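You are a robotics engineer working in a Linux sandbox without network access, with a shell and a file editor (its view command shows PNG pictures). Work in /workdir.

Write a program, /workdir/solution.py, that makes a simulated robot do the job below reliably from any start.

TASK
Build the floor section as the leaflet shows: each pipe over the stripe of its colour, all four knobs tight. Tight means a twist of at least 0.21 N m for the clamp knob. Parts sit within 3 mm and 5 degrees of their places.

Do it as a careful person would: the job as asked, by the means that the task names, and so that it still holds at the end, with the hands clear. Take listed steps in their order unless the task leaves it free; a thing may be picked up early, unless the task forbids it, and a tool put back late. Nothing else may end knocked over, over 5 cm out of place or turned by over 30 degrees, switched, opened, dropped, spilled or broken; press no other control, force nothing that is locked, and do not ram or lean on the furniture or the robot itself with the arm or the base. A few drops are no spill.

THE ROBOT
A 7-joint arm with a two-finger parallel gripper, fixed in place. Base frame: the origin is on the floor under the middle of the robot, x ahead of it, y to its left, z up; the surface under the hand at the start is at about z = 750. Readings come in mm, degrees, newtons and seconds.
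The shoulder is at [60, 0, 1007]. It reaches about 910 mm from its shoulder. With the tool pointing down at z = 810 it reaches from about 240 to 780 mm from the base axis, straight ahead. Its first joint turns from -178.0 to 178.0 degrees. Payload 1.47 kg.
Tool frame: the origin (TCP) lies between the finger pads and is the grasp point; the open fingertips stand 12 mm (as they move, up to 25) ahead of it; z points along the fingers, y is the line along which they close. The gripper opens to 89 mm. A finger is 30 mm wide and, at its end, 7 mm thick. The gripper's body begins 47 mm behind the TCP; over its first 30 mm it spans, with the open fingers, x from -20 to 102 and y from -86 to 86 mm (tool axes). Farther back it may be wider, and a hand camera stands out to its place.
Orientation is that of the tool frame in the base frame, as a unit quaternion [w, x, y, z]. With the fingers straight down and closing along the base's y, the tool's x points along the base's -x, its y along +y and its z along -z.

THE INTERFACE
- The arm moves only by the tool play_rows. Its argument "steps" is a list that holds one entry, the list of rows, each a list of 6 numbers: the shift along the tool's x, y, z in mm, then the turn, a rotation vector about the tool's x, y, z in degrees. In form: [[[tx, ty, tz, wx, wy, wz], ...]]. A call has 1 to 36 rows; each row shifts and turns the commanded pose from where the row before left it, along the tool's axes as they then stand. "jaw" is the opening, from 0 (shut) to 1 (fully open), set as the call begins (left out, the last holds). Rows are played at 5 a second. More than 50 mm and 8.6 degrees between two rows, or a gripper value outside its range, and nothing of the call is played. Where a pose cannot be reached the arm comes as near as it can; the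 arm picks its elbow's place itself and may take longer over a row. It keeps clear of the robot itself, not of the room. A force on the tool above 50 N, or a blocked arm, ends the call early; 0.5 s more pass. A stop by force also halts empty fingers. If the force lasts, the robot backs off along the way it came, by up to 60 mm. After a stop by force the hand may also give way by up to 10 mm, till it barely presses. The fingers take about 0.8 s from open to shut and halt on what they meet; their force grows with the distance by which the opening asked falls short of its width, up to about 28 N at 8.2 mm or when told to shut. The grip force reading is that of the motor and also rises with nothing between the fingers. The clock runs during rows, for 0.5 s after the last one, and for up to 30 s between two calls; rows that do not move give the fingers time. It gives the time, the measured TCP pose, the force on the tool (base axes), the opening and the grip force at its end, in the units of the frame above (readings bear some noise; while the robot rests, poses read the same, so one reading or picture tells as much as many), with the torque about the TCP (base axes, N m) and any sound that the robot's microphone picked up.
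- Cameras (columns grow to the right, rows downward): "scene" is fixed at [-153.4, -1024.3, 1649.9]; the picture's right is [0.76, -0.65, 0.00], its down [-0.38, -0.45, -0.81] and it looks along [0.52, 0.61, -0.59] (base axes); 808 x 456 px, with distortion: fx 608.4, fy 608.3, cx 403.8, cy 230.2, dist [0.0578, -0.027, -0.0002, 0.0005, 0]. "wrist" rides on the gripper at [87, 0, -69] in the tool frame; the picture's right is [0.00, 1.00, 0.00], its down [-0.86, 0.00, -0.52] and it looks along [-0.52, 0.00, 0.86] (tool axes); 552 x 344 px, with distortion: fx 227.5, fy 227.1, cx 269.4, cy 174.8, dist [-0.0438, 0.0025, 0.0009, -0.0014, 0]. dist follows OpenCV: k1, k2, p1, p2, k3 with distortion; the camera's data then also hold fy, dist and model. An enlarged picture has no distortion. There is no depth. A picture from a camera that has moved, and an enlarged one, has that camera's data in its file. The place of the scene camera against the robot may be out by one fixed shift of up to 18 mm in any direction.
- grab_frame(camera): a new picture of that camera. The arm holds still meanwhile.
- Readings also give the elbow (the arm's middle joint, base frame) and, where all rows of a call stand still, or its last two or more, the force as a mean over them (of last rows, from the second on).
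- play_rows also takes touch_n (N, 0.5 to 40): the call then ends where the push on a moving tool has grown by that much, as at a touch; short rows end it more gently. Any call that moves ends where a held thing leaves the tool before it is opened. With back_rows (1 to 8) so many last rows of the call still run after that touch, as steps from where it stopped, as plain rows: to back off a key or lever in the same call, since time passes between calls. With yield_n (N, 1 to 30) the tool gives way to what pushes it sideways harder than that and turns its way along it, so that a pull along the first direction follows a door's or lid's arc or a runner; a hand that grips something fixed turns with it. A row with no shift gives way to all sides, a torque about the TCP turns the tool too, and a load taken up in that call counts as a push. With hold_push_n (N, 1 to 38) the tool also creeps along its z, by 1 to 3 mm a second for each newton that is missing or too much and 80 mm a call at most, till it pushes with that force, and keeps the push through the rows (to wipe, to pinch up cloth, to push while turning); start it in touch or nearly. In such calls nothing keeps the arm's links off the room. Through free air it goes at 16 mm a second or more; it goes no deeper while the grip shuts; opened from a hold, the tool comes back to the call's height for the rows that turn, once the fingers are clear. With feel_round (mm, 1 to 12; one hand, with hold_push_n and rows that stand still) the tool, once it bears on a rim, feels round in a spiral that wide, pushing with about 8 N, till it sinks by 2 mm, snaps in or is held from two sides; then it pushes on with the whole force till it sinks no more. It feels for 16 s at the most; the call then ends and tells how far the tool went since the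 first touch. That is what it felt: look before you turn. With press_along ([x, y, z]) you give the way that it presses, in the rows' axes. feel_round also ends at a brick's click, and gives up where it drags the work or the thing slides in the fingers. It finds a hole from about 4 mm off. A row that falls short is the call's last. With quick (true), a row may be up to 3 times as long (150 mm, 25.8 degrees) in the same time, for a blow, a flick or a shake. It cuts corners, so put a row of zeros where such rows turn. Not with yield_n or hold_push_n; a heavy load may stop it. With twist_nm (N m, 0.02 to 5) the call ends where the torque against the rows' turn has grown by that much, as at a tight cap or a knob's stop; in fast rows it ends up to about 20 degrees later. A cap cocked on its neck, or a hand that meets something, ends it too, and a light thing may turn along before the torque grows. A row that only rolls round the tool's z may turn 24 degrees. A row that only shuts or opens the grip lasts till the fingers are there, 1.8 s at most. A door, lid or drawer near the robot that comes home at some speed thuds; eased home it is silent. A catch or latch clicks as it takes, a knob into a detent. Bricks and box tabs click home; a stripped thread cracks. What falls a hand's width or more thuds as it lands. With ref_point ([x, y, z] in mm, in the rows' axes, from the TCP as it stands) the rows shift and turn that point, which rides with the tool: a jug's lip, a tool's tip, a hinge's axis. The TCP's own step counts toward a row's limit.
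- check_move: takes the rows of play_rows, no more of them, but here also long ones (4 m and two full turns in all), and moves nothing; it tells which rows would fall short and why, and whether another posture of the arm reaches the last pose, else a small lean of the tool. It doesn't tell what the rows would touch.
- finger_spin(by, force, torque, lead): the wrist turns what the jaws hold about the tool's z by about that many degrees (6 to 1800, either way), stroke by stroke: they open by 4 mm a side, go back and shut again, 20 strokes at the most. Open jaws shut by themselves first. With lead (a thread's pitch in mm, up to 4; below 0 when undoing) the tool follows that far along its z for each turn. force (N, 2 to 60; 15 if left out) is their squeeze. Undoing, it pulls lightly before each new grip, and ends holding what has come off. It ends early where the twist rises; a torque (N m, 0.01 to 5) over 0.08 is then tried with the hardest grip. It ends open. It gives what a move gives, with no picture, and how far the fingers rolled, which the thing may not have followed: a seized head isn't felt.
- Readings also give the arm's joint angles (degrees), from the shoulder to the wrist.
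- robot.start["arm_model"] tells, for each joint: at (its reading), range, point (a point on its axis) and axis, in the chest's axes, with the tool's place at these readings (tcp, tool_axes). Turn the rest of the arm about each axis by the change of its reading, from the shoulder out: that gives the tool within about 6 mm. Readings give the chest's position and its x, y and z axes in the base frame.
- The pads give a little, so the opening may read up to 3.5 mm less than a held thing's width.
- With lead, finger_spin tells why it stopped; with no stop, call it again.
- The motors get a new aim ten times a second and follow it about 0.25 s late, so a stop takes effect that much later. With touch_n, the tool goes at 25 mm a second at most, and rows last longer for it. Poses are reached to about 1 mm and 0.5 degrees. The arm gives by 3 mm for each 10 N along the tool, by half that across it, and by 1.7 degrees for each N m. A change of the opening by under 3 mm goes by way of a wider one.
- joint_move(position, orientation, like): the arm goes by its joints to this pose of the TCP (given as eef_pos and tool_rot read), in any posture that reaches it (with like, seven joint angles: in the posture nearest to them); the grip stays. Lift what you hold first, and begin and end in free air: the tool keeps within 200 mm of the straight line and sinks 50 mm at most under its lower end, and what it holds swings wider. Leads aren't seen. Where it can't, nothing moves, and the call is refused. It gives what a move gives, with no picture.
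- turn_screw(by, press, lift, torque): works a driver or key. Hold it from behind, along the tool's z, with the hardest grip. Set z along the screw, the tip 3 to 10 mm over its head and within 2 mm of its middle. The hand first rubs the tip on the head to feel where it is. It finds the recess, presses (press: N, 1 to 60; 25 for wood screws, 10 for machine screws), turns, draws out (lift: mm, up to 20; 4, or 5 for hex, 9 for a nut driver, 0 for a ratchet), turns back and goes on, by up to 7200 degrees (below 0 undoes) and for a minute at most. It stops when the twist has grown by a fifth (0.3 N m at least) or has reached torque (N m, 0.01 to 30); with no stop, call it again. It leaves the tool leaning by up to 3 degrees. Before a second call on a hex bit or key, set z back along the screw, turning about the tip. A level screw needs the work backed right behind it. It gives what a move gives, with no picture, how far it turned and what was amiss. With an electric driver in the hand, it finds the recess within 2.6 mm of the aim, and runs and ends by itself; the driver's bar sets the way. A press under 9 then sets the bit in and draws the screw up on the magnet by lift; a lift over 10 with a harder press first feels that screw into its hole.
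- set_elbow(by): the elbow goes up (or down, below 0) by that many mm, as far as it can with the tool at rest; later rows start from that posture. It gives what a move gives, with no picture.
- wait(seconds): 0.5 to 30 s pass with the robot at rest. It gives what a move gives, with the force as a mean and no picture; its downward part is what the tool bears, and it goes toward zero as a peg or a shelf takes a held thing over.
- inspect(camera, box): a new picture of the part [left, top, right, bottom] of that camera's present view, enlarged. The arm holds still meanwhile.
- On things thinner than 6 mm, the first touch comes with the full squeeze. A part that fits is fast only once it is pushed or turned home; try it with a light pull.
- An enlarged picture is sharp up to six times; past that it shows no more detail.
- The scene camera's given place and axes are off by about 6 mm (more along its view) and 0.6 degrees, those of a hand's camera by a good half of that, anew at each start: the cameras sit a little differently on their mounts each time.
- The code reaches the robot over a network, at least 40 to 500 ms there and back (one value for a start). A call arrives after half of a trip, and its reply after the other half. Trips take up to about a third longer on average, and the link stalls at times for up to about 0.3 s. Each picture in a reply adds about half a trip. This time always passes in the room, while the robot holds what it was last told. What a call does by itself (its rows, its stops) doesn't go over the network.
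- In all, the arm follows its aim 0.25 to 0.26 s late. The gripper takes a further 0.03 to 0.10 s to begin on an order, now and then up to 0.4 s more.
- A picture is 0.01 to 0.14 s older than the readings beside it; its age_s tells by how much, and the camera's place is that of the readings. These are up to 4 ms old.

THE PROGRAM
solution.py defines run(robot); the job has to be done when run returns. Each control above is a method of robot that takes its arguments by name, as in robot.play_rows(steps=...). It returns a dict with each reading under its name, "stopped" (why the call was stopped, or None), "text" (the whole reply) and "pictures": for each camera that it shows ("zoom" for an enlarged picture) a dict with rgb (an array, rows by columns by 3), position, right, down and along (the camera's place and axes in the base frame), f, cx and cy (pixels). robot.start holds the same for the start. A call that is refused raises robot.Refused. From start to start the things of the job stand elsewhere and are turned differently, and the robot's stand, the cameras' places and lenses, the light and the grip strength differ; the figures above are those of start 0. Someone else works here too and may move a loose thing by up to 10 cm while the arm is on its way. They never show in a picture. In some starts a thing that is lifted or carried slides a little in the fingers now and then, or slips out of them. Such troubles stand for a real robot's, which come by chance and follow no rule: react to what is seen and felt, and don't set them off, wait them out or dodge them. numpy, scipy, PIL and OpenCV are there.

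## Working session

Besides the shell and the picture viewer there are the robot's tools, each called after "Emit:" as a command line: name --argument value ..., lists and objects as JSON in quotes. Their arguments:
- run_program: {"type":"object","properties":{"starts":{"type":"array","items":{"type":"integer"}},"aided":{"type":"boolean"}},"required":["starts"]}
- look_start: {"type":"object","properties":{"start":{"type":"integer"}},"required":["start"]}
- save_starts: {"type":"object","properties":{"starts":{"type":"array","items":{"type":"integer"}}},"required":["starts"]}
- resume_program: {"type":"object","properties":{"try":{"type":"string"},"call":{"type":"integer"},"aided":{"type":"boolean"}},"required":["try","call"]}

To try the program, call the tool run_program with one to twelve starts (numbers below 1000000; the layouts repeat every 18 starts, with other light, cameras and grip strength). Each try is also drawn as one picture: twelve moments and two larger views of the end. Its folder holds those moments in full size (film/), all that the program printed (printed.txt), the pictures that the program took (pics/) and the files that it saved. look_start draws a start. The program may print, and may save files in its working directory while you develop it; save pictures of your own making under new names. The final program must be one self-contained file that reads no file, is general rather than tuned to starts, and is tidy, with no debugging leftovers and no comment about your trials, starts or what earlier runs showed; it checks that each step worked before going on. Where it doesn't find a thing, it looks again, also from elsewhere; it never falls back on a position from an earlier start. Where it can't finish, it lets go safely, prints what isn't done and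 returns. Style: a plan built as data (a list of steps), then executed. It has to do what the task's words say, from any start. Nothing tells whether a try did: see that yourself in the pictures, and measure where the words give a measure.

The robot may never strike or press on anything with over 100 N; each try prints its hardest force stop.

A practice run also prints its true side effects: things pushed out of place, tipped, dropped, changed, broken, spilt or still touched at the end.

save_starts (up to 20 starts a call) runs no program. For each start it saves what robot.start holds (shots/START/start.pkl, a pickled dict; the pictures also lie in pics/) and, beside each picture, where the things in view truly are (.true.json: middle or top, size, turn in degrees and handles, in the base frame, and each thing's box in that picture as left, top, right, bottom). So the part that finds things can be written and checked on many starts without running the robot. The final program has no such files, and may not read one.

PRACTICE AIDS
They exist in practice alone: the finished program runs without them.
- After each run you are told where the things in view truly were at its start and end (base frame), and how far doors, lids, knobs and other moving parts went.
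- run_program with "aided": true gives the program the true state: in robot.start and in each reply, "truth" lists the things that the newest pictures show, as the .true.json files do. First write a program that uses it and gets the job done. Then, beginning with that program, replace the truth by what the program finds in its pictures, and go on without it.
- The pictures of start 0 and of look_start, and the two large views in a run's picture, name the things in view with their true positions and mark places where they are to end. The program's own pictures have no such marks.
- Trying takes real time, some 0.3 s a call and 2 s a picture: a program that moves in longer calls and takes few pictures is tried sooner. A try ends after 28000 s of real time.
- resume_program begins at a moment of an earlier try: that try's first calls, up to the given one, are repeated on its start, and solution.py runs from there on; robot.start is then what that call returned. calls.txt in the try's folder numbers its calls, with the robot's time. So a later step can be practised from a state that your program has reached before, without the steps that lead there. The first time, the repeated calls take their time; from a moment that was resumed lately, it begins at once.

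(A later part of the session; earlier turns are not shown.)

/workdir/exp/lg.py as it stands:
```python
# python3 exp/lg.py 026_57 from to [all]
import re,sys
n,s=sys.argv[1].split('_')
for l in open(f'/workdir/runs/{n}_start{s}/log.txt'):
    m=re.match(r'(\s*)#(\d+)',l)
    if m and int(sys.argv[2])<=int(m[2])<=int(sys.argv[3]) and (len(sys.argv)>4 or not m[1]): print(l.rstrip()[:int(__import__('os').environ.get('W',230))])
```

```bash
cd /workdir; cat src/60_build.py
```

```text
# ----------------------------------------------------------------------------- building

ATTEMPTS = 16      # for each step
PITCH = 1.25       # of the studs' thread
TIGHT = 0.32       # N m, with a margin over what the task asks
PECKS = [(0, 0), (1.1, 0), (-1.1, 0), (0, 1.1), (0, -1.1), (2.2, 0), (-2.2, 0)]  # along and across the pads
SLIDES = [(0, 0), (3, 0), (6, 0), (0, 4), (0, -4), (3, 4), (3, -4), (0, 9), (0, -9), (0, 16), (0, -16)]  # of a part in the fingers: down, round


def squared(pose, kind):
    """The pose of a part in the tool after the pads have centred it and turned it parallel to themselves."""
    rotation = pose[:3, :3]
    if not (kind.round and abs(rotation[1, 2]) < 0.3):
        across = rotation[:, np.abs(rotation[1]).argmax()]
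        rotation = turn(np.degrees(np.cross(across * np.sign(across[1]), [0, 1, 0]))) @ rotation
    return frame(pose[:3, 3] * [1, 0, 1], rotation)


class Builder:
    """Carries out a plan. Each action of a step is a method, which raises Trouble where it goes wrong."""

    def __init__(self, robot):
        self.rig = Rig(robot)
        self.arm, self.scene, self.planner = self.rig.arm, self.rig.scene, self.rig.planner
        self.surveyor = Surveyor(self.rig)
        self.failures = (Trouble, robot.Refused, ValueError, ArithmeticError, LookupError, cv2.error)
        self.passed = set()  # the steps done that seat no part
        self.origin = None   # the pose that the held part was taken from

    def undone(self, plan):
        return [step for step in plan if step not in self.scene.built and step not in self.passed]

    def execute(self, plan):
        """Works at the first step that is not done, for as long as there is one and it has attempts left."""
        attempts = collections.Counter()
        while self.undone(plan) and attempts[step := self.undone(plan)[0]] < ATTEMPTS:
            attempts[step] += 1
            try:
                getattr(self, step.action)(step)
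            except self.failures as trouble:
                print(f"{step.action} {step.name}: {trouble}")
                self.recover(step)
            if step not in self.undone(plan):
                print(f"{step.action} {step.name}: done")

    # ---- choosing a part

    def fit(self, step):
        """Seats a part for the step, or else makes one move that must come before that."""
        scene, kind = self.scene, step.kind
        if not scene.of_kind(kind):
            self.surveyor.hunt(kind)
        parts = sorted(scene.of_kind(kind), key=lambda part: apart(part.pose, scene.base))
        if not parts:
            raise Trouble("no such part is to be seen")
        for part in parts:
            if scene.in_place(step, part.pose, PLAY):
                scene.loose.remove(part)
                return self.check_seat(step)
            if scene.in_notches(step, part.pose):
                return self.push_home(step, part)
        if self.make_room(step):
            return None
        near = Box(scene.base, (-170, -115, -30), (170, 115, 200))
        parts = [part for part in parts if near.distance(part.pose[:3, 3]) < 0] or parts
        seats, moves = [scene.base @ step.seat @ turn_by for turn_by in kind.turns()], []
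        for part in parts:
            moves += filter(None, [self.planner.best_move(part, seats, kind.drop, kind is KNOB)])
            if moves and moves[-1].cost < 4:
                break
        if moves:
            return self.seat(step, min(moves, key=lambda move: move.cost))
        move = self.planner.freeing(parts)
        return self.move_aside(move) if move else self.drag(parts[0])

    def make_room(self, step):
        """Moves aside a part that would be hemmed in once this step is done. True if there was one."""
        scene, planner = self.scene, self.planner
        coming = step.kind.box(scene.base @ step.seat)
        for part in scene.loose:
            if (part.kind is not step.kind and coming.distance(part.box().corners).min() < 200
                    and not planner.can_grip(part, scene.section() + [coming], 6) and planner.can_grip(part, scene.section(), 6)):
                move = planner.way_round(part)
                if move:
                    self.move_aside(move)
                    return True
        return False

    def doubt(self, part, reason):
        """Gives up what is known of the part, looks for it anew and ends the attempt."""
        self.scene.loose.remove(part)
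        self.scene.refuted.append(part)
        self.surveyor.search(part.pose[:3, 3])
        raise Trouble(reason)

    def move_aside(self, move):
        self.check_bare(move.part, move.target)
        self.take(move)
        self.set_down(move.target)

    def drag(self, part):
        """Draws a part that is hemmed in over its support, with the shut fingers pressing lightly on its top."""
        rig, arm = self.rig, self.arm
        pose, shift = self.planner.dragging(part) or self.doubt(part, "the hand can't get at the part")
        rig.travel(pose, 0)
        if not 2 < rig.lower(shifted(pose, -10 * UP), 35, 3) < 20:
            self.doubt(part, "the part's top is not felt where it is seen")
        pressed = frame([*arm.aim[:2, 3], arm.pose[2, 3] - 2.5], arm.aim[:3, :3])
        arm.play([pressed] * 3)
        self.note(f"pressed {arm.force}")
        arm.play(between(pressed, shifted(pressed, shift), 5), touch_n=14)
        self.note(f"dragged {arm.force} {arm.stopped}")
        self.scene.loose.remove(part)
        self.surveyor.search(part.pose[:3, 3] + shift / 2)

    def check_bare(self, part, spot):
        half = np.divide(part.kind.size, 2) + 10
        patch = apply(spot, shell(-half, half, 4)) * [1, 1, 0] + UP * self.scene.floor
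        view = self.rig.look(patch, 1.3 * viewing_distance(part.kind))
        if view:
            boxes, colours = self.scene.boxes(), view.colour(patch) - view.brightness() - self.scene.table_colour
            seen, shaded = np.isfinite(colours[:, 0]) & ~hidden(view.eye, patch, boxes), clearance(patch, boxes, 40) < 40
            if seen.any() and np.mean((table_like(colours) | shaded)[seen]) > 0.97:
                return
        self.scene.taken.append(part.kind.box(spot))
        raise Trouble("the spot chosen for a new grip is not bare")

    # ---- taking and letting go

    def aim_at(self, move):
        """The tool's pose for the grip, after a fresh look at the part; None if it isn't seen there."""
        part, pose = move.part, move.grip.on(move.part.pose)
        view = self.rig.look(part.box(8).corners, viewing_distance(part.kind), yaw_of(pose))
        if view is None:
            return pose
        fit = Finder([view], self.scene, part).refit(part)
        self.debug = fit
        if fit.count < 12:
            return pose
        if fit.support < 0.5:
            return None
        if part.kind.round and abs(part.pose[2, 2]) > 0.9:
            fit.pose[:3, :3] = part.pose[:3, :3]
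        part.pose = fit.pose
        return move.grip.on(part.pose)

    def take(self, move):
        rig, arm, scene = self.rig, self.arm, self.scene
        part, grip, kind = move.part, move.grip, move.part.kind
        pose = self.aim_at(move)
        if pose is None:
            self.doubt(part, "the part is not where it was seen before")
        rig.travel(pose, grip.opening)
        short = rig.lower(pose, max(kind.depth + 20, scene.floor + 95 - pose[2, 3]))
        if short > 3:
            scene.missed.append(pose)
            self.doubt(part, f"the hand touched something {short:.0f} mm above the grip")
        arm.grip(0)
        if abs(arm.opening - grip.width) > 3.5:
            scene.missed.append(pose)
            closed_at = arm.opening
            arm.grip(grip.opening)
            self.doubt(part, f"the fingers closed to {closed_at:.0f} mm, not to {grip.width:.0f}")
        scene.loose.remove(part)
        self.origin = part.pose
        rig.hold(Part(kind, squared(inverse(arm.pose) @ part.pose, kind)))
        rig.rise()

    def check_hold(self, beside=np.zeros((0, 3))):
        """Sees how the part sits in the fingers now. Gives the view, which also shows the points `beside`."""
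        rig, held, kind = self.rig, self.rig.held, self.rig.held.kind
        points = apply(self.arm.pose, np.clip(held.box(8).corners, [-45, -60, -60], [105, 60, 60]))
        view = rig.shoot(np.vstack([points, beside]), bare=False)
        fingers = [Box(view.tool, np.subtract(low, 1), np.add(high, 1)) for low, high in finger_blocks(self.arm.opening)]
        pose, axes = view.tool @ held.pose, view.tool[:3, :3]
        pads = apply(view.tool, [0, 0, tip_length(self.arm.opening) - kind.depth / 2])
        look = kind.look if len(kind.look.edges(view, pose)[0]) else kind.all_round
        fits = [settle([view], look.anywhere(), shifted(nudged(pose, np.eye(6)[4] * angle, axes, pads), -UP * sag),
                       [0.1, 0.2, 3, 0, 2, 0], 1.5, axes, fingers, pads) for sag, angle in SLIDES]
        fit = max(fits, key=lambda fit: fit.support + 0.12 * (fit is fits[0]))
        self.debug = (fits[0], fit, fit is not fits[0])
        if fit.support < 0.45:
            raise Trouble("the part is not to be made out in the fingers")
        rig.hold(Part(kind, inverse(view.tool) @ fit.pose))
        return view

    def let_go(self):
        self.arm.grip(min(self.arm.opening + 1 + RELEASE, FULL_OPENING))
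        self.rig.hold(None)
        self.rig.rise()

    def set_down(self, spot):
        """Puts the held part down at the spot. Unless it stands upright there, it is looked at anew."""
        rig, held = self.rig, self.rig.held
        goal = spot @ inverse(held.pose)
        rig.travel(goal)
        short = rig.lower(shifted(goal, -3 * UP), 40, 2)
        placed = frame([*(self.arm.pose @ held.pose)[:2, 3], spot[2, 3]], spot[:3, :3])
        self.scene.loose.append(Part(held.kind, placed, spot[2, 2] > 0.995 and short < 8))
        self.let_go()
        self.surveyor.confirm()

    def recover(self, step=None):
        """Gets the hand free and clear after a failed attempt, and looks for a part that it has lost."""
        rig, arm, lately = self.rig, self.arm, self.arm.lately
        for remedy in (self.put_back, self.put_down_here):
            try:
                if rig.held:
                    arm.play([arm.aim] * 3)
                if rig.held and arm.opening < 3:
                    self.find_lost(step, lately @ rig.held.pose)
                elif rig.held:
                    remedy()
                return rig.rise()
            except self.failures as trouble:
                print(f"while getting clear: {trouble}")
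                lately = arm.lately
        return None

    def put_back(self):
        self.scene.missed.append(self.origin @ inverse(self.rig.held.pose))
        self.set_down(self.origin)

    def put_down_here(self):
        held = self.rig.held
        below = self.arm.aim[2, 3] - apply(self.arm.aim, np.vstack([self.planner.load, HAND_CORNERS]))[:, 2].min()
        self.rig.press(self.scene.floor + below, 2)
        self.scene.loose.append(Part(held.kind, self.arm.pose @ held.pose, False))
        self.let_go()
        self.surveyor.confirm()

    def find_lost(self, step, pose):
        """Looks for the part that left the fingers at about that pose: in its seat, under the pose, where it was taken."""
        kind = self.rig.held.kind
        self.rig.hold(None)
        lost = self.scene.missing(kind)
        if step and step.kind is kind and kind is not KNOB and apart(pose, self.scene.base @ step.seat) < 15:
            return self.check_seat(step)
        for place in (pose[:3, 3] * [1, 1, 0], self.origin[:3, 3]):
            if self.scene.missing(kind) >= lost:
                self.surveyor.search(place)
        return None

    # ---- seating

    def seat(self, step, move):
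        variant = inverse(self.scene.base) @ move.target
        self.take(move)
        short = self.insert(step, variant)
        if step.kind is not KNOB:
            self.let_go()
            if short > 3 and step.kind in (DOWEL, JOIST, BATTEN):
                self.press_home(step)
            self.check_seat(step)
        elif self.screw_down():
            self.scene.built[step] = Part(KNOB, step.seat)
        else:
            self.surveyor.search((self.scene.base @ step.seat)[:3, 3], 220)
            raise Trouble("the knob does not take on its thread")

    def insert(self, step, variant):
        """Brings the held part over its seat and down into it. Tells how far short of the bottom it stays."""
        rig, arm, scene, kind = self.rig, self.arm, self.scene, step.kind
        for _ in range(3):
            rig.travel(scene.base @ variant @ inverse(rig.held.pose))
            if not self.surveyor.track_base():
                continue
            seat, target = scene.base @ step.seat, scene.base @ variant
            view = self.check_hold()
            if kind is DOWEL:
                hover = shifted(target @ inverse(rig.held.pose), UP * (kind.entry + 20))
                rig.free_move(between(arm.aim, hover, 25) + [hover] * 2)
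                view = self.check_hold(apply(seat, ring(12, 0)))
                hole = locate([view], HOLE, seat, [3, 3, 0, 0, 0, 0], [0.5] * 6, screens=[kind.box(view.tool @ rig.held.pose)])
                self.debug = (hole, seat)
                if hole.support > 0.6 and hole.count > 12:
                    target = shifted(target, hole.pose[:3, 3] - seat[:3, 3])
            if self.peck(target @ inverse(rig.held.pose), kind):
                if kind in (*PIPES, GUARD):
                    self.centre(target)
                return (arm.pose @ rig.held.pose - target)[2, 3]
        self.put_back()
        self.surveyor.search((scene.base @ step.seat)[:3, 3], 260)
        raise Trouble("it does not go in")

    def peck(self, goal, kind):
        """Presses the held part down at the goal and, where it is blocked, a little to each side. True once it is in."""
        rig, arm = self.rig, self.arm
        hover, axes = shifted(goal, UP * (kind.entry + 4)), turn([0, 0, yaw_of(goal)])
        end = goal[2, 3] + (3 if kind is KNOB else -2)
        if kind is GUARD:  # it is let go just above its seat, where the fingertips can't drag the pipes
            end = goal[2, 3] + self.scene.base[2, 3] + 64 - apply(goal, hand_points(arm.opening)[0])[:, 2].min()
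        if rig.lower(hover, 12) > 2:
            return False
        for offset in PECKS:
            spot = shifted(hover, axes @ [*offset, 0])
            if any(offset):
                rig.free_move(between(arm.aim, frame([*arm.aim[:2, 3], hover[2, 3]], arm.aim[:3, :3]), 5))
            arm.home_in(spot)
            rig.press(end, 7)
            if kind is not KNOB and end + 3.5 < arm.pose[2, 3] < goal[2, 3] + kind.entry - 1:
                rig.press(end, 9)
            gap = arm.pose[2, 3] - max(end, goal[2, 3])
            self.note(f"peck {offset} gap {gap:.1f} end {end - goal[2, 3]:.1f}")
            if gap < 10 and self.catch_thread() if kind is KNOB else gap <= max(kind.drop + 4, 6):
                return True
        return False

    def catch_thread(self):
        """Gives the held knob a first turn under a light push. True if it then withstands a light pull."""
        arm = self.arm
        resting = frame([*arm.aim[:2, 3], arm.pose[2, 3]], arm.aim[:3, :3])
        rolled = [shifted(resting @ turned([0, 0, angle]), -2 * UP) for angle in (0, 0, 20, 40, 60, 60)]
        arm.play(rolled + [shifted(rolled[-1], 5 * UP)] * 4)
        caught = arm.force[2] < -2.2
        self.note(f"pull {arm.force[2]:.1f} rose {arm.pose[2, 3] - resting[2, 3]:.1f}")
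        arm.play([shifted(rolled[-1], UP * (1 if caught else 7))])
        return caught

    def centre(self, target):
        """Eases off, and slides the held pipe or guard along its seat by what the hand has strayed."""
        arm, along = self.arm, target[:3, 0]
        for rise in (max(arm.pose[2, 3] - arm.aim[2, 3], 0) + 0.5, 0, 0):
            miss = (target - arm.pose @ self.rig.held.pose)[:3, 3] @ along
            self.note(f"centre {miss:.1f}")
            if abs(miss) < 0.6:
                return
            arm.play([shifted(arm.aim, UP * rise), shifted(arm.aim, UP * rise + along * np.clip(miss, -3, 3))])

    def press_home(self, step):
        """Presses on the part with the shut fingers, since it was let go above its seat."""
        seat, boxes = self.scene.base @ step.seat, self.scene.boxes()
        top = seat @ frame([0, 0, step.kind.size[2] / 2 + tip_length(0)])
        pose = min((top @ frame(rotation=pointing(yaw)) for yaw in range(0, 360, 90)), key=lambda pose: self.planner.strain(pose, 0, boxes))
        self.rig.travel(pose, 0)
        proud = self.rig.lower(shifted(pose, -4 * UP), 30, 10) - 4
        self.note(f"proud {proud:.1f}")
        if proud > 2.5:
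            self.scene.loose.append(Part(step.kind, shifted(seat, UP * max(proud, 3.5))))
            raise Trouble(f"the part stands {proud:.0f} mm proud")

    def push_home(self, step, part):
        """Pushes a pipe along its notches into its place, with the shut fingers against the end that sticks out."""
        rig, scene = self.rig, self.scene
        shift = apply(inverse(scene.base @ step.seat), part.pose[:3, 3])[0]
        side = math.copysign(1, shift)
        tips = step.seat[:3, 3] + [side * (step.kind.size[0] / 2 + 15), 0, -6]
        ends, run_up = [frame(tips + UP * tip_length(0), pointing(yaw)) for yaw in (0, 180)], frame([shift + side * 8, 0, 0])
        costs = [self.planner.strain(scene.base @ run_up @ end, 0, scene.boxes()) for end in ends]
        if math.isinf(min(costs)):
            self.doubt(part, "the hand can't get at the pipe's end")
        end = ends[np.argmin(costs)]
        rig.travel(scene.base @ run_up @ end, 0)
        if not self.surveyor.track_base() or rig.lower(scene.base @ run_up @ end, 60) > 3:
            raise Trouble("the way to the pipe's end is not clear")
        self.arm.home_in(scene.base @ run_up @ end)
        self.arm.play(between(self.arm.aim, self.arm.aim @ inverse(self.arm.pose) @ scene.base @ end, 1.5), touch_n=8)
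        rig.free_move([shifted(self.arm.aim, scene.base[:3, 0] * side * 5)])
        scene.loose.remove(part)
        self.check_seat(step)

    def note(self, text):
        pass

    def check_seat(self, step):
        """Looks at the part in the step's seat. If it is out of place it counts as loose again."""
        scene, kind = self.scene, step.kind
        part = Part(kind, scene.base @ step.seat)
        scene.loose.append(part)
        for heading in yaw_of(self.arm.aim) + np.array([0, 90, -90]):
            view = self.rig.look(part.box(8).corners, viewing_distance(kind), heading)
            self.surveyor.track_base()
            fit = scene.seat_fit(step, [view] if view else [], part)
            if fit.support >= 0.6:
                break
        if fit.support < 0.6:
            self.doubt(part, "the part is not to be seen in its place")
        part.pose = fit.pose
        if not scene.in_place(step, fit.pose, PLAY * (2 if kind in (DOWEL, JOIST, BATTEN, KNOB) else 1)):
            raise Trouble(f"the part sits {apart(fit.pose, scene.base @ step.seat):.1f} mm from its place")
        scene.loose.remove(part)
        scene.built[step] = Part(kind, step.seat if kind.round else inverse(scene.base) @ fit.pose)

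    # ---- the knobs and the last look

    def screw_down(self):
        """Spins the knob under the hand till it is tight. True if the twist rose to the torque."""
        opening = KNOB.size[0] + 14
        self.rig.hold(None)
        for _ in range(6):
            self.arm.spin(opening, by=1440, lead=PITCH, torque=TIGHT)
            tight = "torque asked for" in self.arm.text
            if tight:
                break
        self.arm.grip(opening)
        self.rig.rise()
        return tight

    def tighten(self, step):
        """Tries a knob again, now that the whole section has settled under all four."""
        rig, scene = self.rig, self.scene
        fitted = next(other for other in scene.built if other.name == step.name)
        knob = scene.built.pop(fitted)
        try:
            part = Part(KNOB, scene.base @ knob.pose)
            move = self.planner.best_move(part, [part.pose], straight=True)
            pose = move and self.aim_at(move)
        finally:
            scene.built[fitted] = knob
        if pose is None:
            self.surveyor.track_base()
            raise Trouble("the knob is not to be seen or reached")
        rig.travel(pose, move.grip.opening)
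        if rig.lower(pose, 20) > 3:
            scene.missed.append(pose)
            raise Trouble("the hand touched something above the knob")
        self.arm.home_in(pose)
        if not self.screw_down():
            raise Trouble("the twist does not rise")
        self.passed.add(step)

    def inspect(self, step):
        """Looks the whole section over. What is out of its seat becomes a step to do again."""
        seated = len(self.scene.built)
        self.surveyor.search(self.scene.base[:3, 3] + 60 * UP)
        if len(self.scene.built) == seated:
            self.passed.add(step)


def run(robot):
    builder, plan = Builder(robot), leaflet_plan()
    try:
        builder.surveyor.begin()
        builder.execute(plan)
        builder.recover()
        builder.arm.move(shifted(builder.arm.aim, 40 * UP))
    except builder.failures as trouble:
        print(trouble)
    undone = ", ".join(f"{step.action} {step.name}" for step in builder.undone(plan))
    print(f"Not done: {undone}" if undone else "The floor section is built.")
```

```bash
cd /workdir; cat src/50_rig.py; W=220 python3 exp/lg.py 028_0 93 135
```

```text
# ----------------------------------------------------------------------------- moving and looking

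class Rig:
    """The arm with its camera and with what it holds."""

    def __init__(self, robot):
        self.robot, self.arm = robot, Arm(robot)
        self.scene = Scene(self.arm.chain.shoulder)
        self.planner = Planner(self.arm.chain, self.scene)
        picture = robot.start["pictures"]["wrist"]
        self.frame_size = np.array(picture["rgb"].shape[1::-1])
        self.mount_error = np.zeros(6)
        self.mount = frame(CAMERA, self.arm.pose[:3, :3].T @ camera_axes(picture))
        self.focal, self.centre = picture["f"], np.array([picture["cx"], picture["cy"]])
        self.held = None  # a part, with its pose in the tool's axes

    def hold(self, part):
        self.held = part
        half = np.divide(part.kind.size, 2) if part else None
        self.planner.load = apply(part.pose, shell(-half, half, 20)) if part else np.zeros((0, 3))

    def free_move(self, rows, opening=None):
        if rows and not self.arm.play(rows, opening):
            raise Trouble(self.arm.stopped)
        if self.held and self.arm.opening < 3:
            raise Trouble("the fingers are empty")

    def rise(self):
        """Straight up to where the hand may travel."""
        arm = self.arm
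        if self.planner.raised(arm.aim)[2, 3] > arm.aim[2, 3] + 1:
            way = UP if self.held else way_out(arm.aim)
            loose, clear = shifted(arm.aim, way * 6), shifted(arm.aim, way * 20)
            self.free_move(between(arm.aim, loose, 3) + [clear] + between(clear, self.planner.raised(clear), 30))
        if not arm.aim_known or abs(arm.joints[2]) > 25:
            arm.jump(arm.aim)

    def travel(self, goal, opening=None):
        """To the raised pose above the goal, where the hand comes to rest."""
        self.rise()
        goal = self.planner.raised(goal)
        self.free_move(self.planner.route(self.arm.aim, goal) + [goal] * 2, opening)

    def lower(self, goal, guarded, force=4.0):
        """Down to the goal, feeling for a touch over the last `guarded` mm. Tells how far above it a touch came, or 0."""
        arm = self.arm
        gate = shifted(goal, way_out(goal) * np.clip(arm.aim[2, 3] - goal[2, 3], 0, min(guarded, 20)))
        above = frame([*gate[:2, 3], min(arm.aim[2, 3], goal[2, 3] + guarded)], goal[:3, :3])
        if arm.aim[2, 3] > above[2, 3] + 1:
            self.free_move(between(arm.aim, above, 25))
        rows = [pose for a, b in ((arm.aim, above), (above, gate), (gate, goal)) for pose in between(a, b, 4, 1)]
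        if not arm.play(rows, touch_n=force) and "force on the tool" not in arm.stopped:
            raise Trouble(arm.stopped)
        return arm.pose[2, 3] - goal[2, 3] if arm.stopped else 0.0

    def press(self, z, force):
        """Straight down to the height z or to a touch, slowly at first."""
        arm = self.arm
        end = frame([*arm.aim[:2, 3], z], arm.aim[:3, :3])
        slow = shifted(arm.aim, -UP * min(7.5, arm.aim[2, 3] - z))
        if not arm.play(between(arm.aim, slow, 1.5) + between(slow, end, 3), touch_n=force) and "force on the tool" not in arm.stopped:
            raise Trouble(arm.stopped)

    def shoot(self, points, bare=True):
        """An enlarged picture of the points; with `bare`, the fingers and their load are blanked out."""
        seen = apply(inverse(self.arm.pose @ self.mount), points)
        spots = np.clip(seen[:, :2] / np.maximum(seen[:, 2:], 1) * self.focal + self.centre, 0, self.frame_size)
        low, high = spots.min(axis=0) - 4, spots.max(axis=0) + 4
        size = self.frame_size * np.clip(((high - low) / self.frame_size).max(), 1 / 6, 1)
        corner = np.clip((low + high - size) / 2, 0, self.frame_size - size)
        reply = self.robot.inspect(camera="wrist", box=[int(value) for value in (*corner, *(corner + size))])
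        picture = reply["pictures"]["zoom"]
        tool = frame(self.arm.pose[:3, 3], camera_axes(picture) @ self.mount[:3, :3].T)
        view = View(dict(picture, position=apply(tool, CAMERA)), self.mount_error)  # in the frame of the arm's readings
        view.tool = tool
        if bare:
            for low, high in finger_blocks(self.arm.opening):
                view.blank(apply(view.tool, corners(np.subtract(low, 1.5), np.add(high, 1.5))))
            if self.held:
                view.blank(apply(view.tool, self.held.box(3).corners))
        return view

    def look(self, points, distance, heading=None, aslant=0):
        """Goes where the camera sees the points from that distance and takes a picture; None if it can't."""
        middle = (points.min(axis=0) + points.max(axis=0)) / 2
        heading = self.arm.chain.bearing(middle) if heading is None else heading
        pose = self.planner.viewpoint(middle, distance, heading, aslant)
        if pose is None:
            return None
        self.travel(pose)
        return self.shoot(points)

    def look_over(self, place, distance, headings, aslant=0):
        """Wide views round a place, from these sides."""
        views, patch = [], ring(distance * 0.44, np.clip(place[2], self.scene.floor + 15, self.scene.floor + 60), place[:2])
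        for heading in headings:
            try:
                views.append(self.look(patch, distance, heading, aslant))
            except Trouble as trouble:
                print(f"a view is left out: {trouble}")
        return [view for view in views if view]

    def look_round(self, place, distance):
        """Views of a place from straight above and from four sides."""
        bearing, side = self.arm.chain.bearing(place), 1 if self.arm.chain.polar(self.arm.aim)[3] < 0 else -1
        views = self.look_over(place, distance, bearing - side * np.array([140, 55]), 22)
        views += self.look_over(place, distance, [bearing])
        return views + self.look_over(place, distance, bearing + side * np.array([55, 140]), 22)


# ----------------------------------------------------------------------------- the survey

def viewing_distance(kind):
    return max(200, 1.2 * kind.size[0] + 20)


def calibrate(views, base):
    """The error of the camera's mount and the pose of the base that fit all the views which show the base."""
    fits = [(view, locate([view], BASE, base, [14, 14, 0, 0, 0, 2], [1.5, 1.5, 1, 1, 1, 1], freedom=[9, 9, 9, 0, 0, 3]))
            for view in views]
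    fits = [(view, fit.pose) for view, fit in fits if fit.count > 150 and fit.support > 0.7]
    if len(fits) < 3:
        raise Trouble("too few views show the base")
    error = np.zeros(6)

    def errors(values, traces):
        for view in views:
            view.correct(values[:6])
        pose = nudged(base, np.r_[values[6:8], 0, 0, 0, values[8]])
        return np.concatenate([misfit(view, pose, traced) + values[9] for (view, _), traced in zip(fits, traces)]
                              + [values[:3] / 3, values[3:6] / 0.35])

    for reach in (1.5, 1, 1):
        traces = [trace(view, BASE, pose, reach) for view, pose in fits]
        values = least_squares(errors, np.r_[error, np.zeros(4)], args=(traces,), loss="soft_l1", f_scale=0.5).x
        if np.median(np.abs(errors(values, traces))) > 0.5:
            raise Trouble("the views of the base do not agree")
        error, base = values[:6], nudged(base, np.r_[values[6:8], 0, 0, 0, values[8]])
        fits = [(view, base) for view, _ in fits]
    return error, base


class Surveyor:
    """Finds the base, the leaflet and the loose parts."""

    def __init__(self, rig):
        self.rig, self.scene = rig, rig.scene
        self.rounds = 0

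    def begin(self):
        rig, arm, scene = self.rig, self.rig.arm, self.scene
        rig.free_move(between(arm.aim, frame([*arm.aim[:2, 3], TABLE + 350], arm.aim[:3, :3]), 45))
        arm.jump(frame([400, 20, TABLE + 365], pointing(0, 12)))
        views = [self.find_base()]
        self.find_leaflet()
        views += rig.look_over(scene.base[:3, 3] - 11 * UP, 260, arm.chain.bearing(scene.base[:3, 3]) + np.array([115, -115, 0]))
        self.feel_base()
        self.calibrate_camera(views)
        views += self.table_views()
        self.calibrate_camera(views)
        self.take_stock(views)

    def find_base(self):
        top = TABLE + BASE_THICKNESS
        for place in np.array([(470, 20, top), (470, 200, top), (470, -200, top), (580, 0, top), (360, 0, top)]):
            for view in self.rig.look_over(place, 430, [0]):
                fits = [locate([view], STRIPES, pose, [5, 5, 0, 0, 0, 2], [1] * 6, freedom=[9, 9, 9, 0, 0, 3])
                        for pose in Chart([view], place[:2] - 260, place[:2] + 260).matches(STRIPES, top, 360, 5)]
                best = max(fits, key=lambda fit: fit.support * (fit.count > 220), default=None)
                if best and best.support > 0.7:
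                    self.scene.base = level([*best.pose[:2, 3], top], yaw_of(best.pose))
                    return view
        raise Trouble("the base is not to be seen")

    def find_leaflet(self):
        """The leaflet stands behind the base; till it is seen, that whole strip is kept clear of."""
        scene = self.scene
        guess = level([scene.base[0, 3] + 150, scene.base[1, 3], TABLE])
        scene.set_leaflet(shifted(guess, [20, 0, 0]), 60)
        for distance in (400, 470):
            view = self.rig.look(apply(guess, LEAFLET.bodies[0] * [1, 1.4, 1]), distance, 0)
            fit = view and locate([view], LEAFLET, guess, [70, 110, 0, 0, 0, 16], [6, 6, 1, 1, 1, 2],
                                  freedom=[30, 30, 8, 0, 3, 10])
            if fit and fit.support > 0.35:
                scene.set_leaflet(level([*fit.pose[:2, 3], TABLE], yaw_of(fit.pose)), 6)
                return

    def feel_base(self):
        """Finds the height of the base, and so that of the table, by a touch."""
        rig, scene = self.rig, self.scene
        bearing = rig.arm.chain.bearing(scene.base[:3, 3])
        touch = frame(scene.base[:3, 3] + UP * (tip_length(0) - 12), pointing(bearing + wrap(yaw_of(scene.base) - bearing, 90)))
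        rig.travel(touch, 0)
        if not rig.lower(touch, 26, 3):
            raise Trouble("the base is not felt where it is seen")
        scene.base[2, 3] = rig.arm.pose[2, 3] - tip_length(0)
        scene.floor = scene.base[2, 3] - BASE_THICKNESS

    def calibrate_camera(self, views):
        self.rig.mount_error, self.scene.base = calibrate(views, self.scene.base)

    def table_views(self):
        """Looks over the whole table within reach, each time from somewhat different places."""
        scene, chain, middle = self.scene, self.rig.arm.chain, self.scene.base[1, 3]
        share, farther = [(0, 0), (0.5, 60), (-0.3, -50)][self.rounds % 3]
        self.rounds += 1
        views = []
        for radius, reach, count, heading in ((680, -54, 8, 0), (460, 62, 7, 0), (250, -60, 5, 100)):
            for bearing in np.linspace(reach, -reach, count) + share * 2 * reach / count + middle / 12:
                place = chain.from_polar([radius + farther, bearing, scene.floor, 0, 0, 0])[:3, 3]
                if clearance(place[None], scene.leaflet)[0] > 20:
                    views += self.rig.look_over(place, 340, [bearing + heading])
        return views

    def table_chart(self, views, screens):
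        middle = self.scene.base[1, 3]
        return Chart(views, (150, middle - 660), (880, middle + 680), screens)

    def take_stock(self, views):
        scene = self.scene
        chart = self.table_chart(views, scene.leaflet)
        colours = np.concatenate([view.colour(chart.cells(scene.floor)[::5, ::5]).reshape(-1, 3) for view in views])
        scene.table_colour = np.nanmedian(colours - colours.mean(axis=1, keepdims=True), axis=0)
        scene.add_missing(views, chart, PIPES)
        for blocks, lines in FIXTURES:
            scene.fixtures += Finder(views, scene).fixture(blocks, lines, self.table_chart(views, scene.boxes()))
        scene.add_missing(views, chart)
        scene.loose = [part for part in scene.loose if part.sure]
        scene.learn(views)
        scene.add_missing(views, chart)
        self.confirm()
        scene.learn(views)

    def look_again(self, place, distance, *hints):
        views = self.rig.look_round(place, distance)
        self.scene.review(views, Chart(views, place[:2] - 0.75 * distance, place[:2] + 0.75 * distance, self.scene.leaflet), hints)

    def confirm(self):
        """Finds anew, from closer by, the parts that have fallen over or were not seen clearly."""
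        scene = self.scene
        for _ in range(6):
            part = next((part for part in scene.loose if not part.sure), None)
            if part is None:
                return
            scene.loose.remove(part)
            self.look_again(part.pose[:3, 3], min(viewing_distance(part.kind) + 20, 350), part)
            found = [other for other in scene.of_kind(part.kind) if apart(other.pose, part.pose) < 60]
            for other in found:
                other.sure = True
            scene.refuted += [] if found else [part]

    def search(self, place, distance=330):
        """Looks at all that lies round a place."""
        self.look_again(place, distance)
        self.confirm()

    def hunt(self, kind):
        """Looks for a part of that kind round the base and then all over the table."""
        scene = self.scene
        rows, columns, distance = [([-110, 110], [-80, 80], 230), ([-90, 90], [0], 280), ([-175, 0, 175], [0], 240)][self.rounds % 3]
        for x, y in itertools.product(rows, columns):
            self.search(apply(scene.base, [x, y, 0]), distance)
            if scene.of_kind(kind):
                return
        views = self.table_views()
        scene.review(views, self.table_chart(views, scene.leaflet))
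        self.confirm()
        if not scene.of_kind(kind):
            scene.refuted.clear()

    def track_base(self):
        """Fits the base anew as seen from here. If it isn't where it was, it is sought round about (then False)."""
        scene = self.scene
        look, view = scene.section_look(), self.rig.shoot(scene.base_box().corners)
        fit = locate([view], look, scene.base, [4, 4, 0, 0, 0, 2], [1, 1, 1, 1, 1, 0.5], screens=scene.boxes())
        if fit.support < 0.45 or fit.count < 40:
            views = self.rig.look_over(scene.base[:3, 3], 400, [-70, 70])
            for spans, steps in (([120, 120, 0, 0, 0, 36], [5, 5, 1, 1, 1, 2]), ([4, 4, 0, 0, 0, 2], [1, 1, 1, 1, 1, 0.5])):
                fit = locate(views, look, scene.base, spans, steps, screens=scene.section())
                former, scene.base = scene.base, fit.pose
            if fit.support < 0.45:
                scene.base = former
                raise Trouble("the base is not to be made out")
            return False
        scene.base = fit.pose
        return True
#93 t322 PRINT spun [ -0.5  -0.6   1.5 131.3   0.1  49.3 -74. ] ['fingers rolled: 1.0', 'stopped: the twist at the wrist rose to the torque asked for']
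#101 t335 aim_at guard sup 0.99 n 82
#107 t347 take guard at [ 485.9 -413.1  759.4   -0.     0.   175.3] cost 11.0 held [ -5.6   0.   25.1   0.  130.2   0. ] TRUE-est [ 0.1  0.1 -0.4] tilt 0
#107 t347 set_down at [ 340.  -560.   791.2   -0.  -100.    -0. ] tool [ 616.   -65.3  802.9 -114.7   45.6  -20.9]
#123 t378 review 5 views at [ 341.  -559.7] r165 8s GONE [] UNBUILT [] NEW  MISSING ['guard']
#135 t404 review 5 views at [ 340. -560.] r248 12s GONE [] UNBUILT [] NEW  MISSING ['guard']
#135 t404 CRASH Traceback (most recent call last):
#135 t404 PRINT CRASH list index out of range
#135 t404 PRINT Not done: fit dowel 1, fit dowel 2, fit dowel 3, fit dowel 4, fit dowel 5, fit dowel 6, fit joist 1, fit joist 2, fit joist 3, fit red pipe 1, fit blue pipe 1, fit guard 1, fit guard 2, fit guard 3, inspe
```

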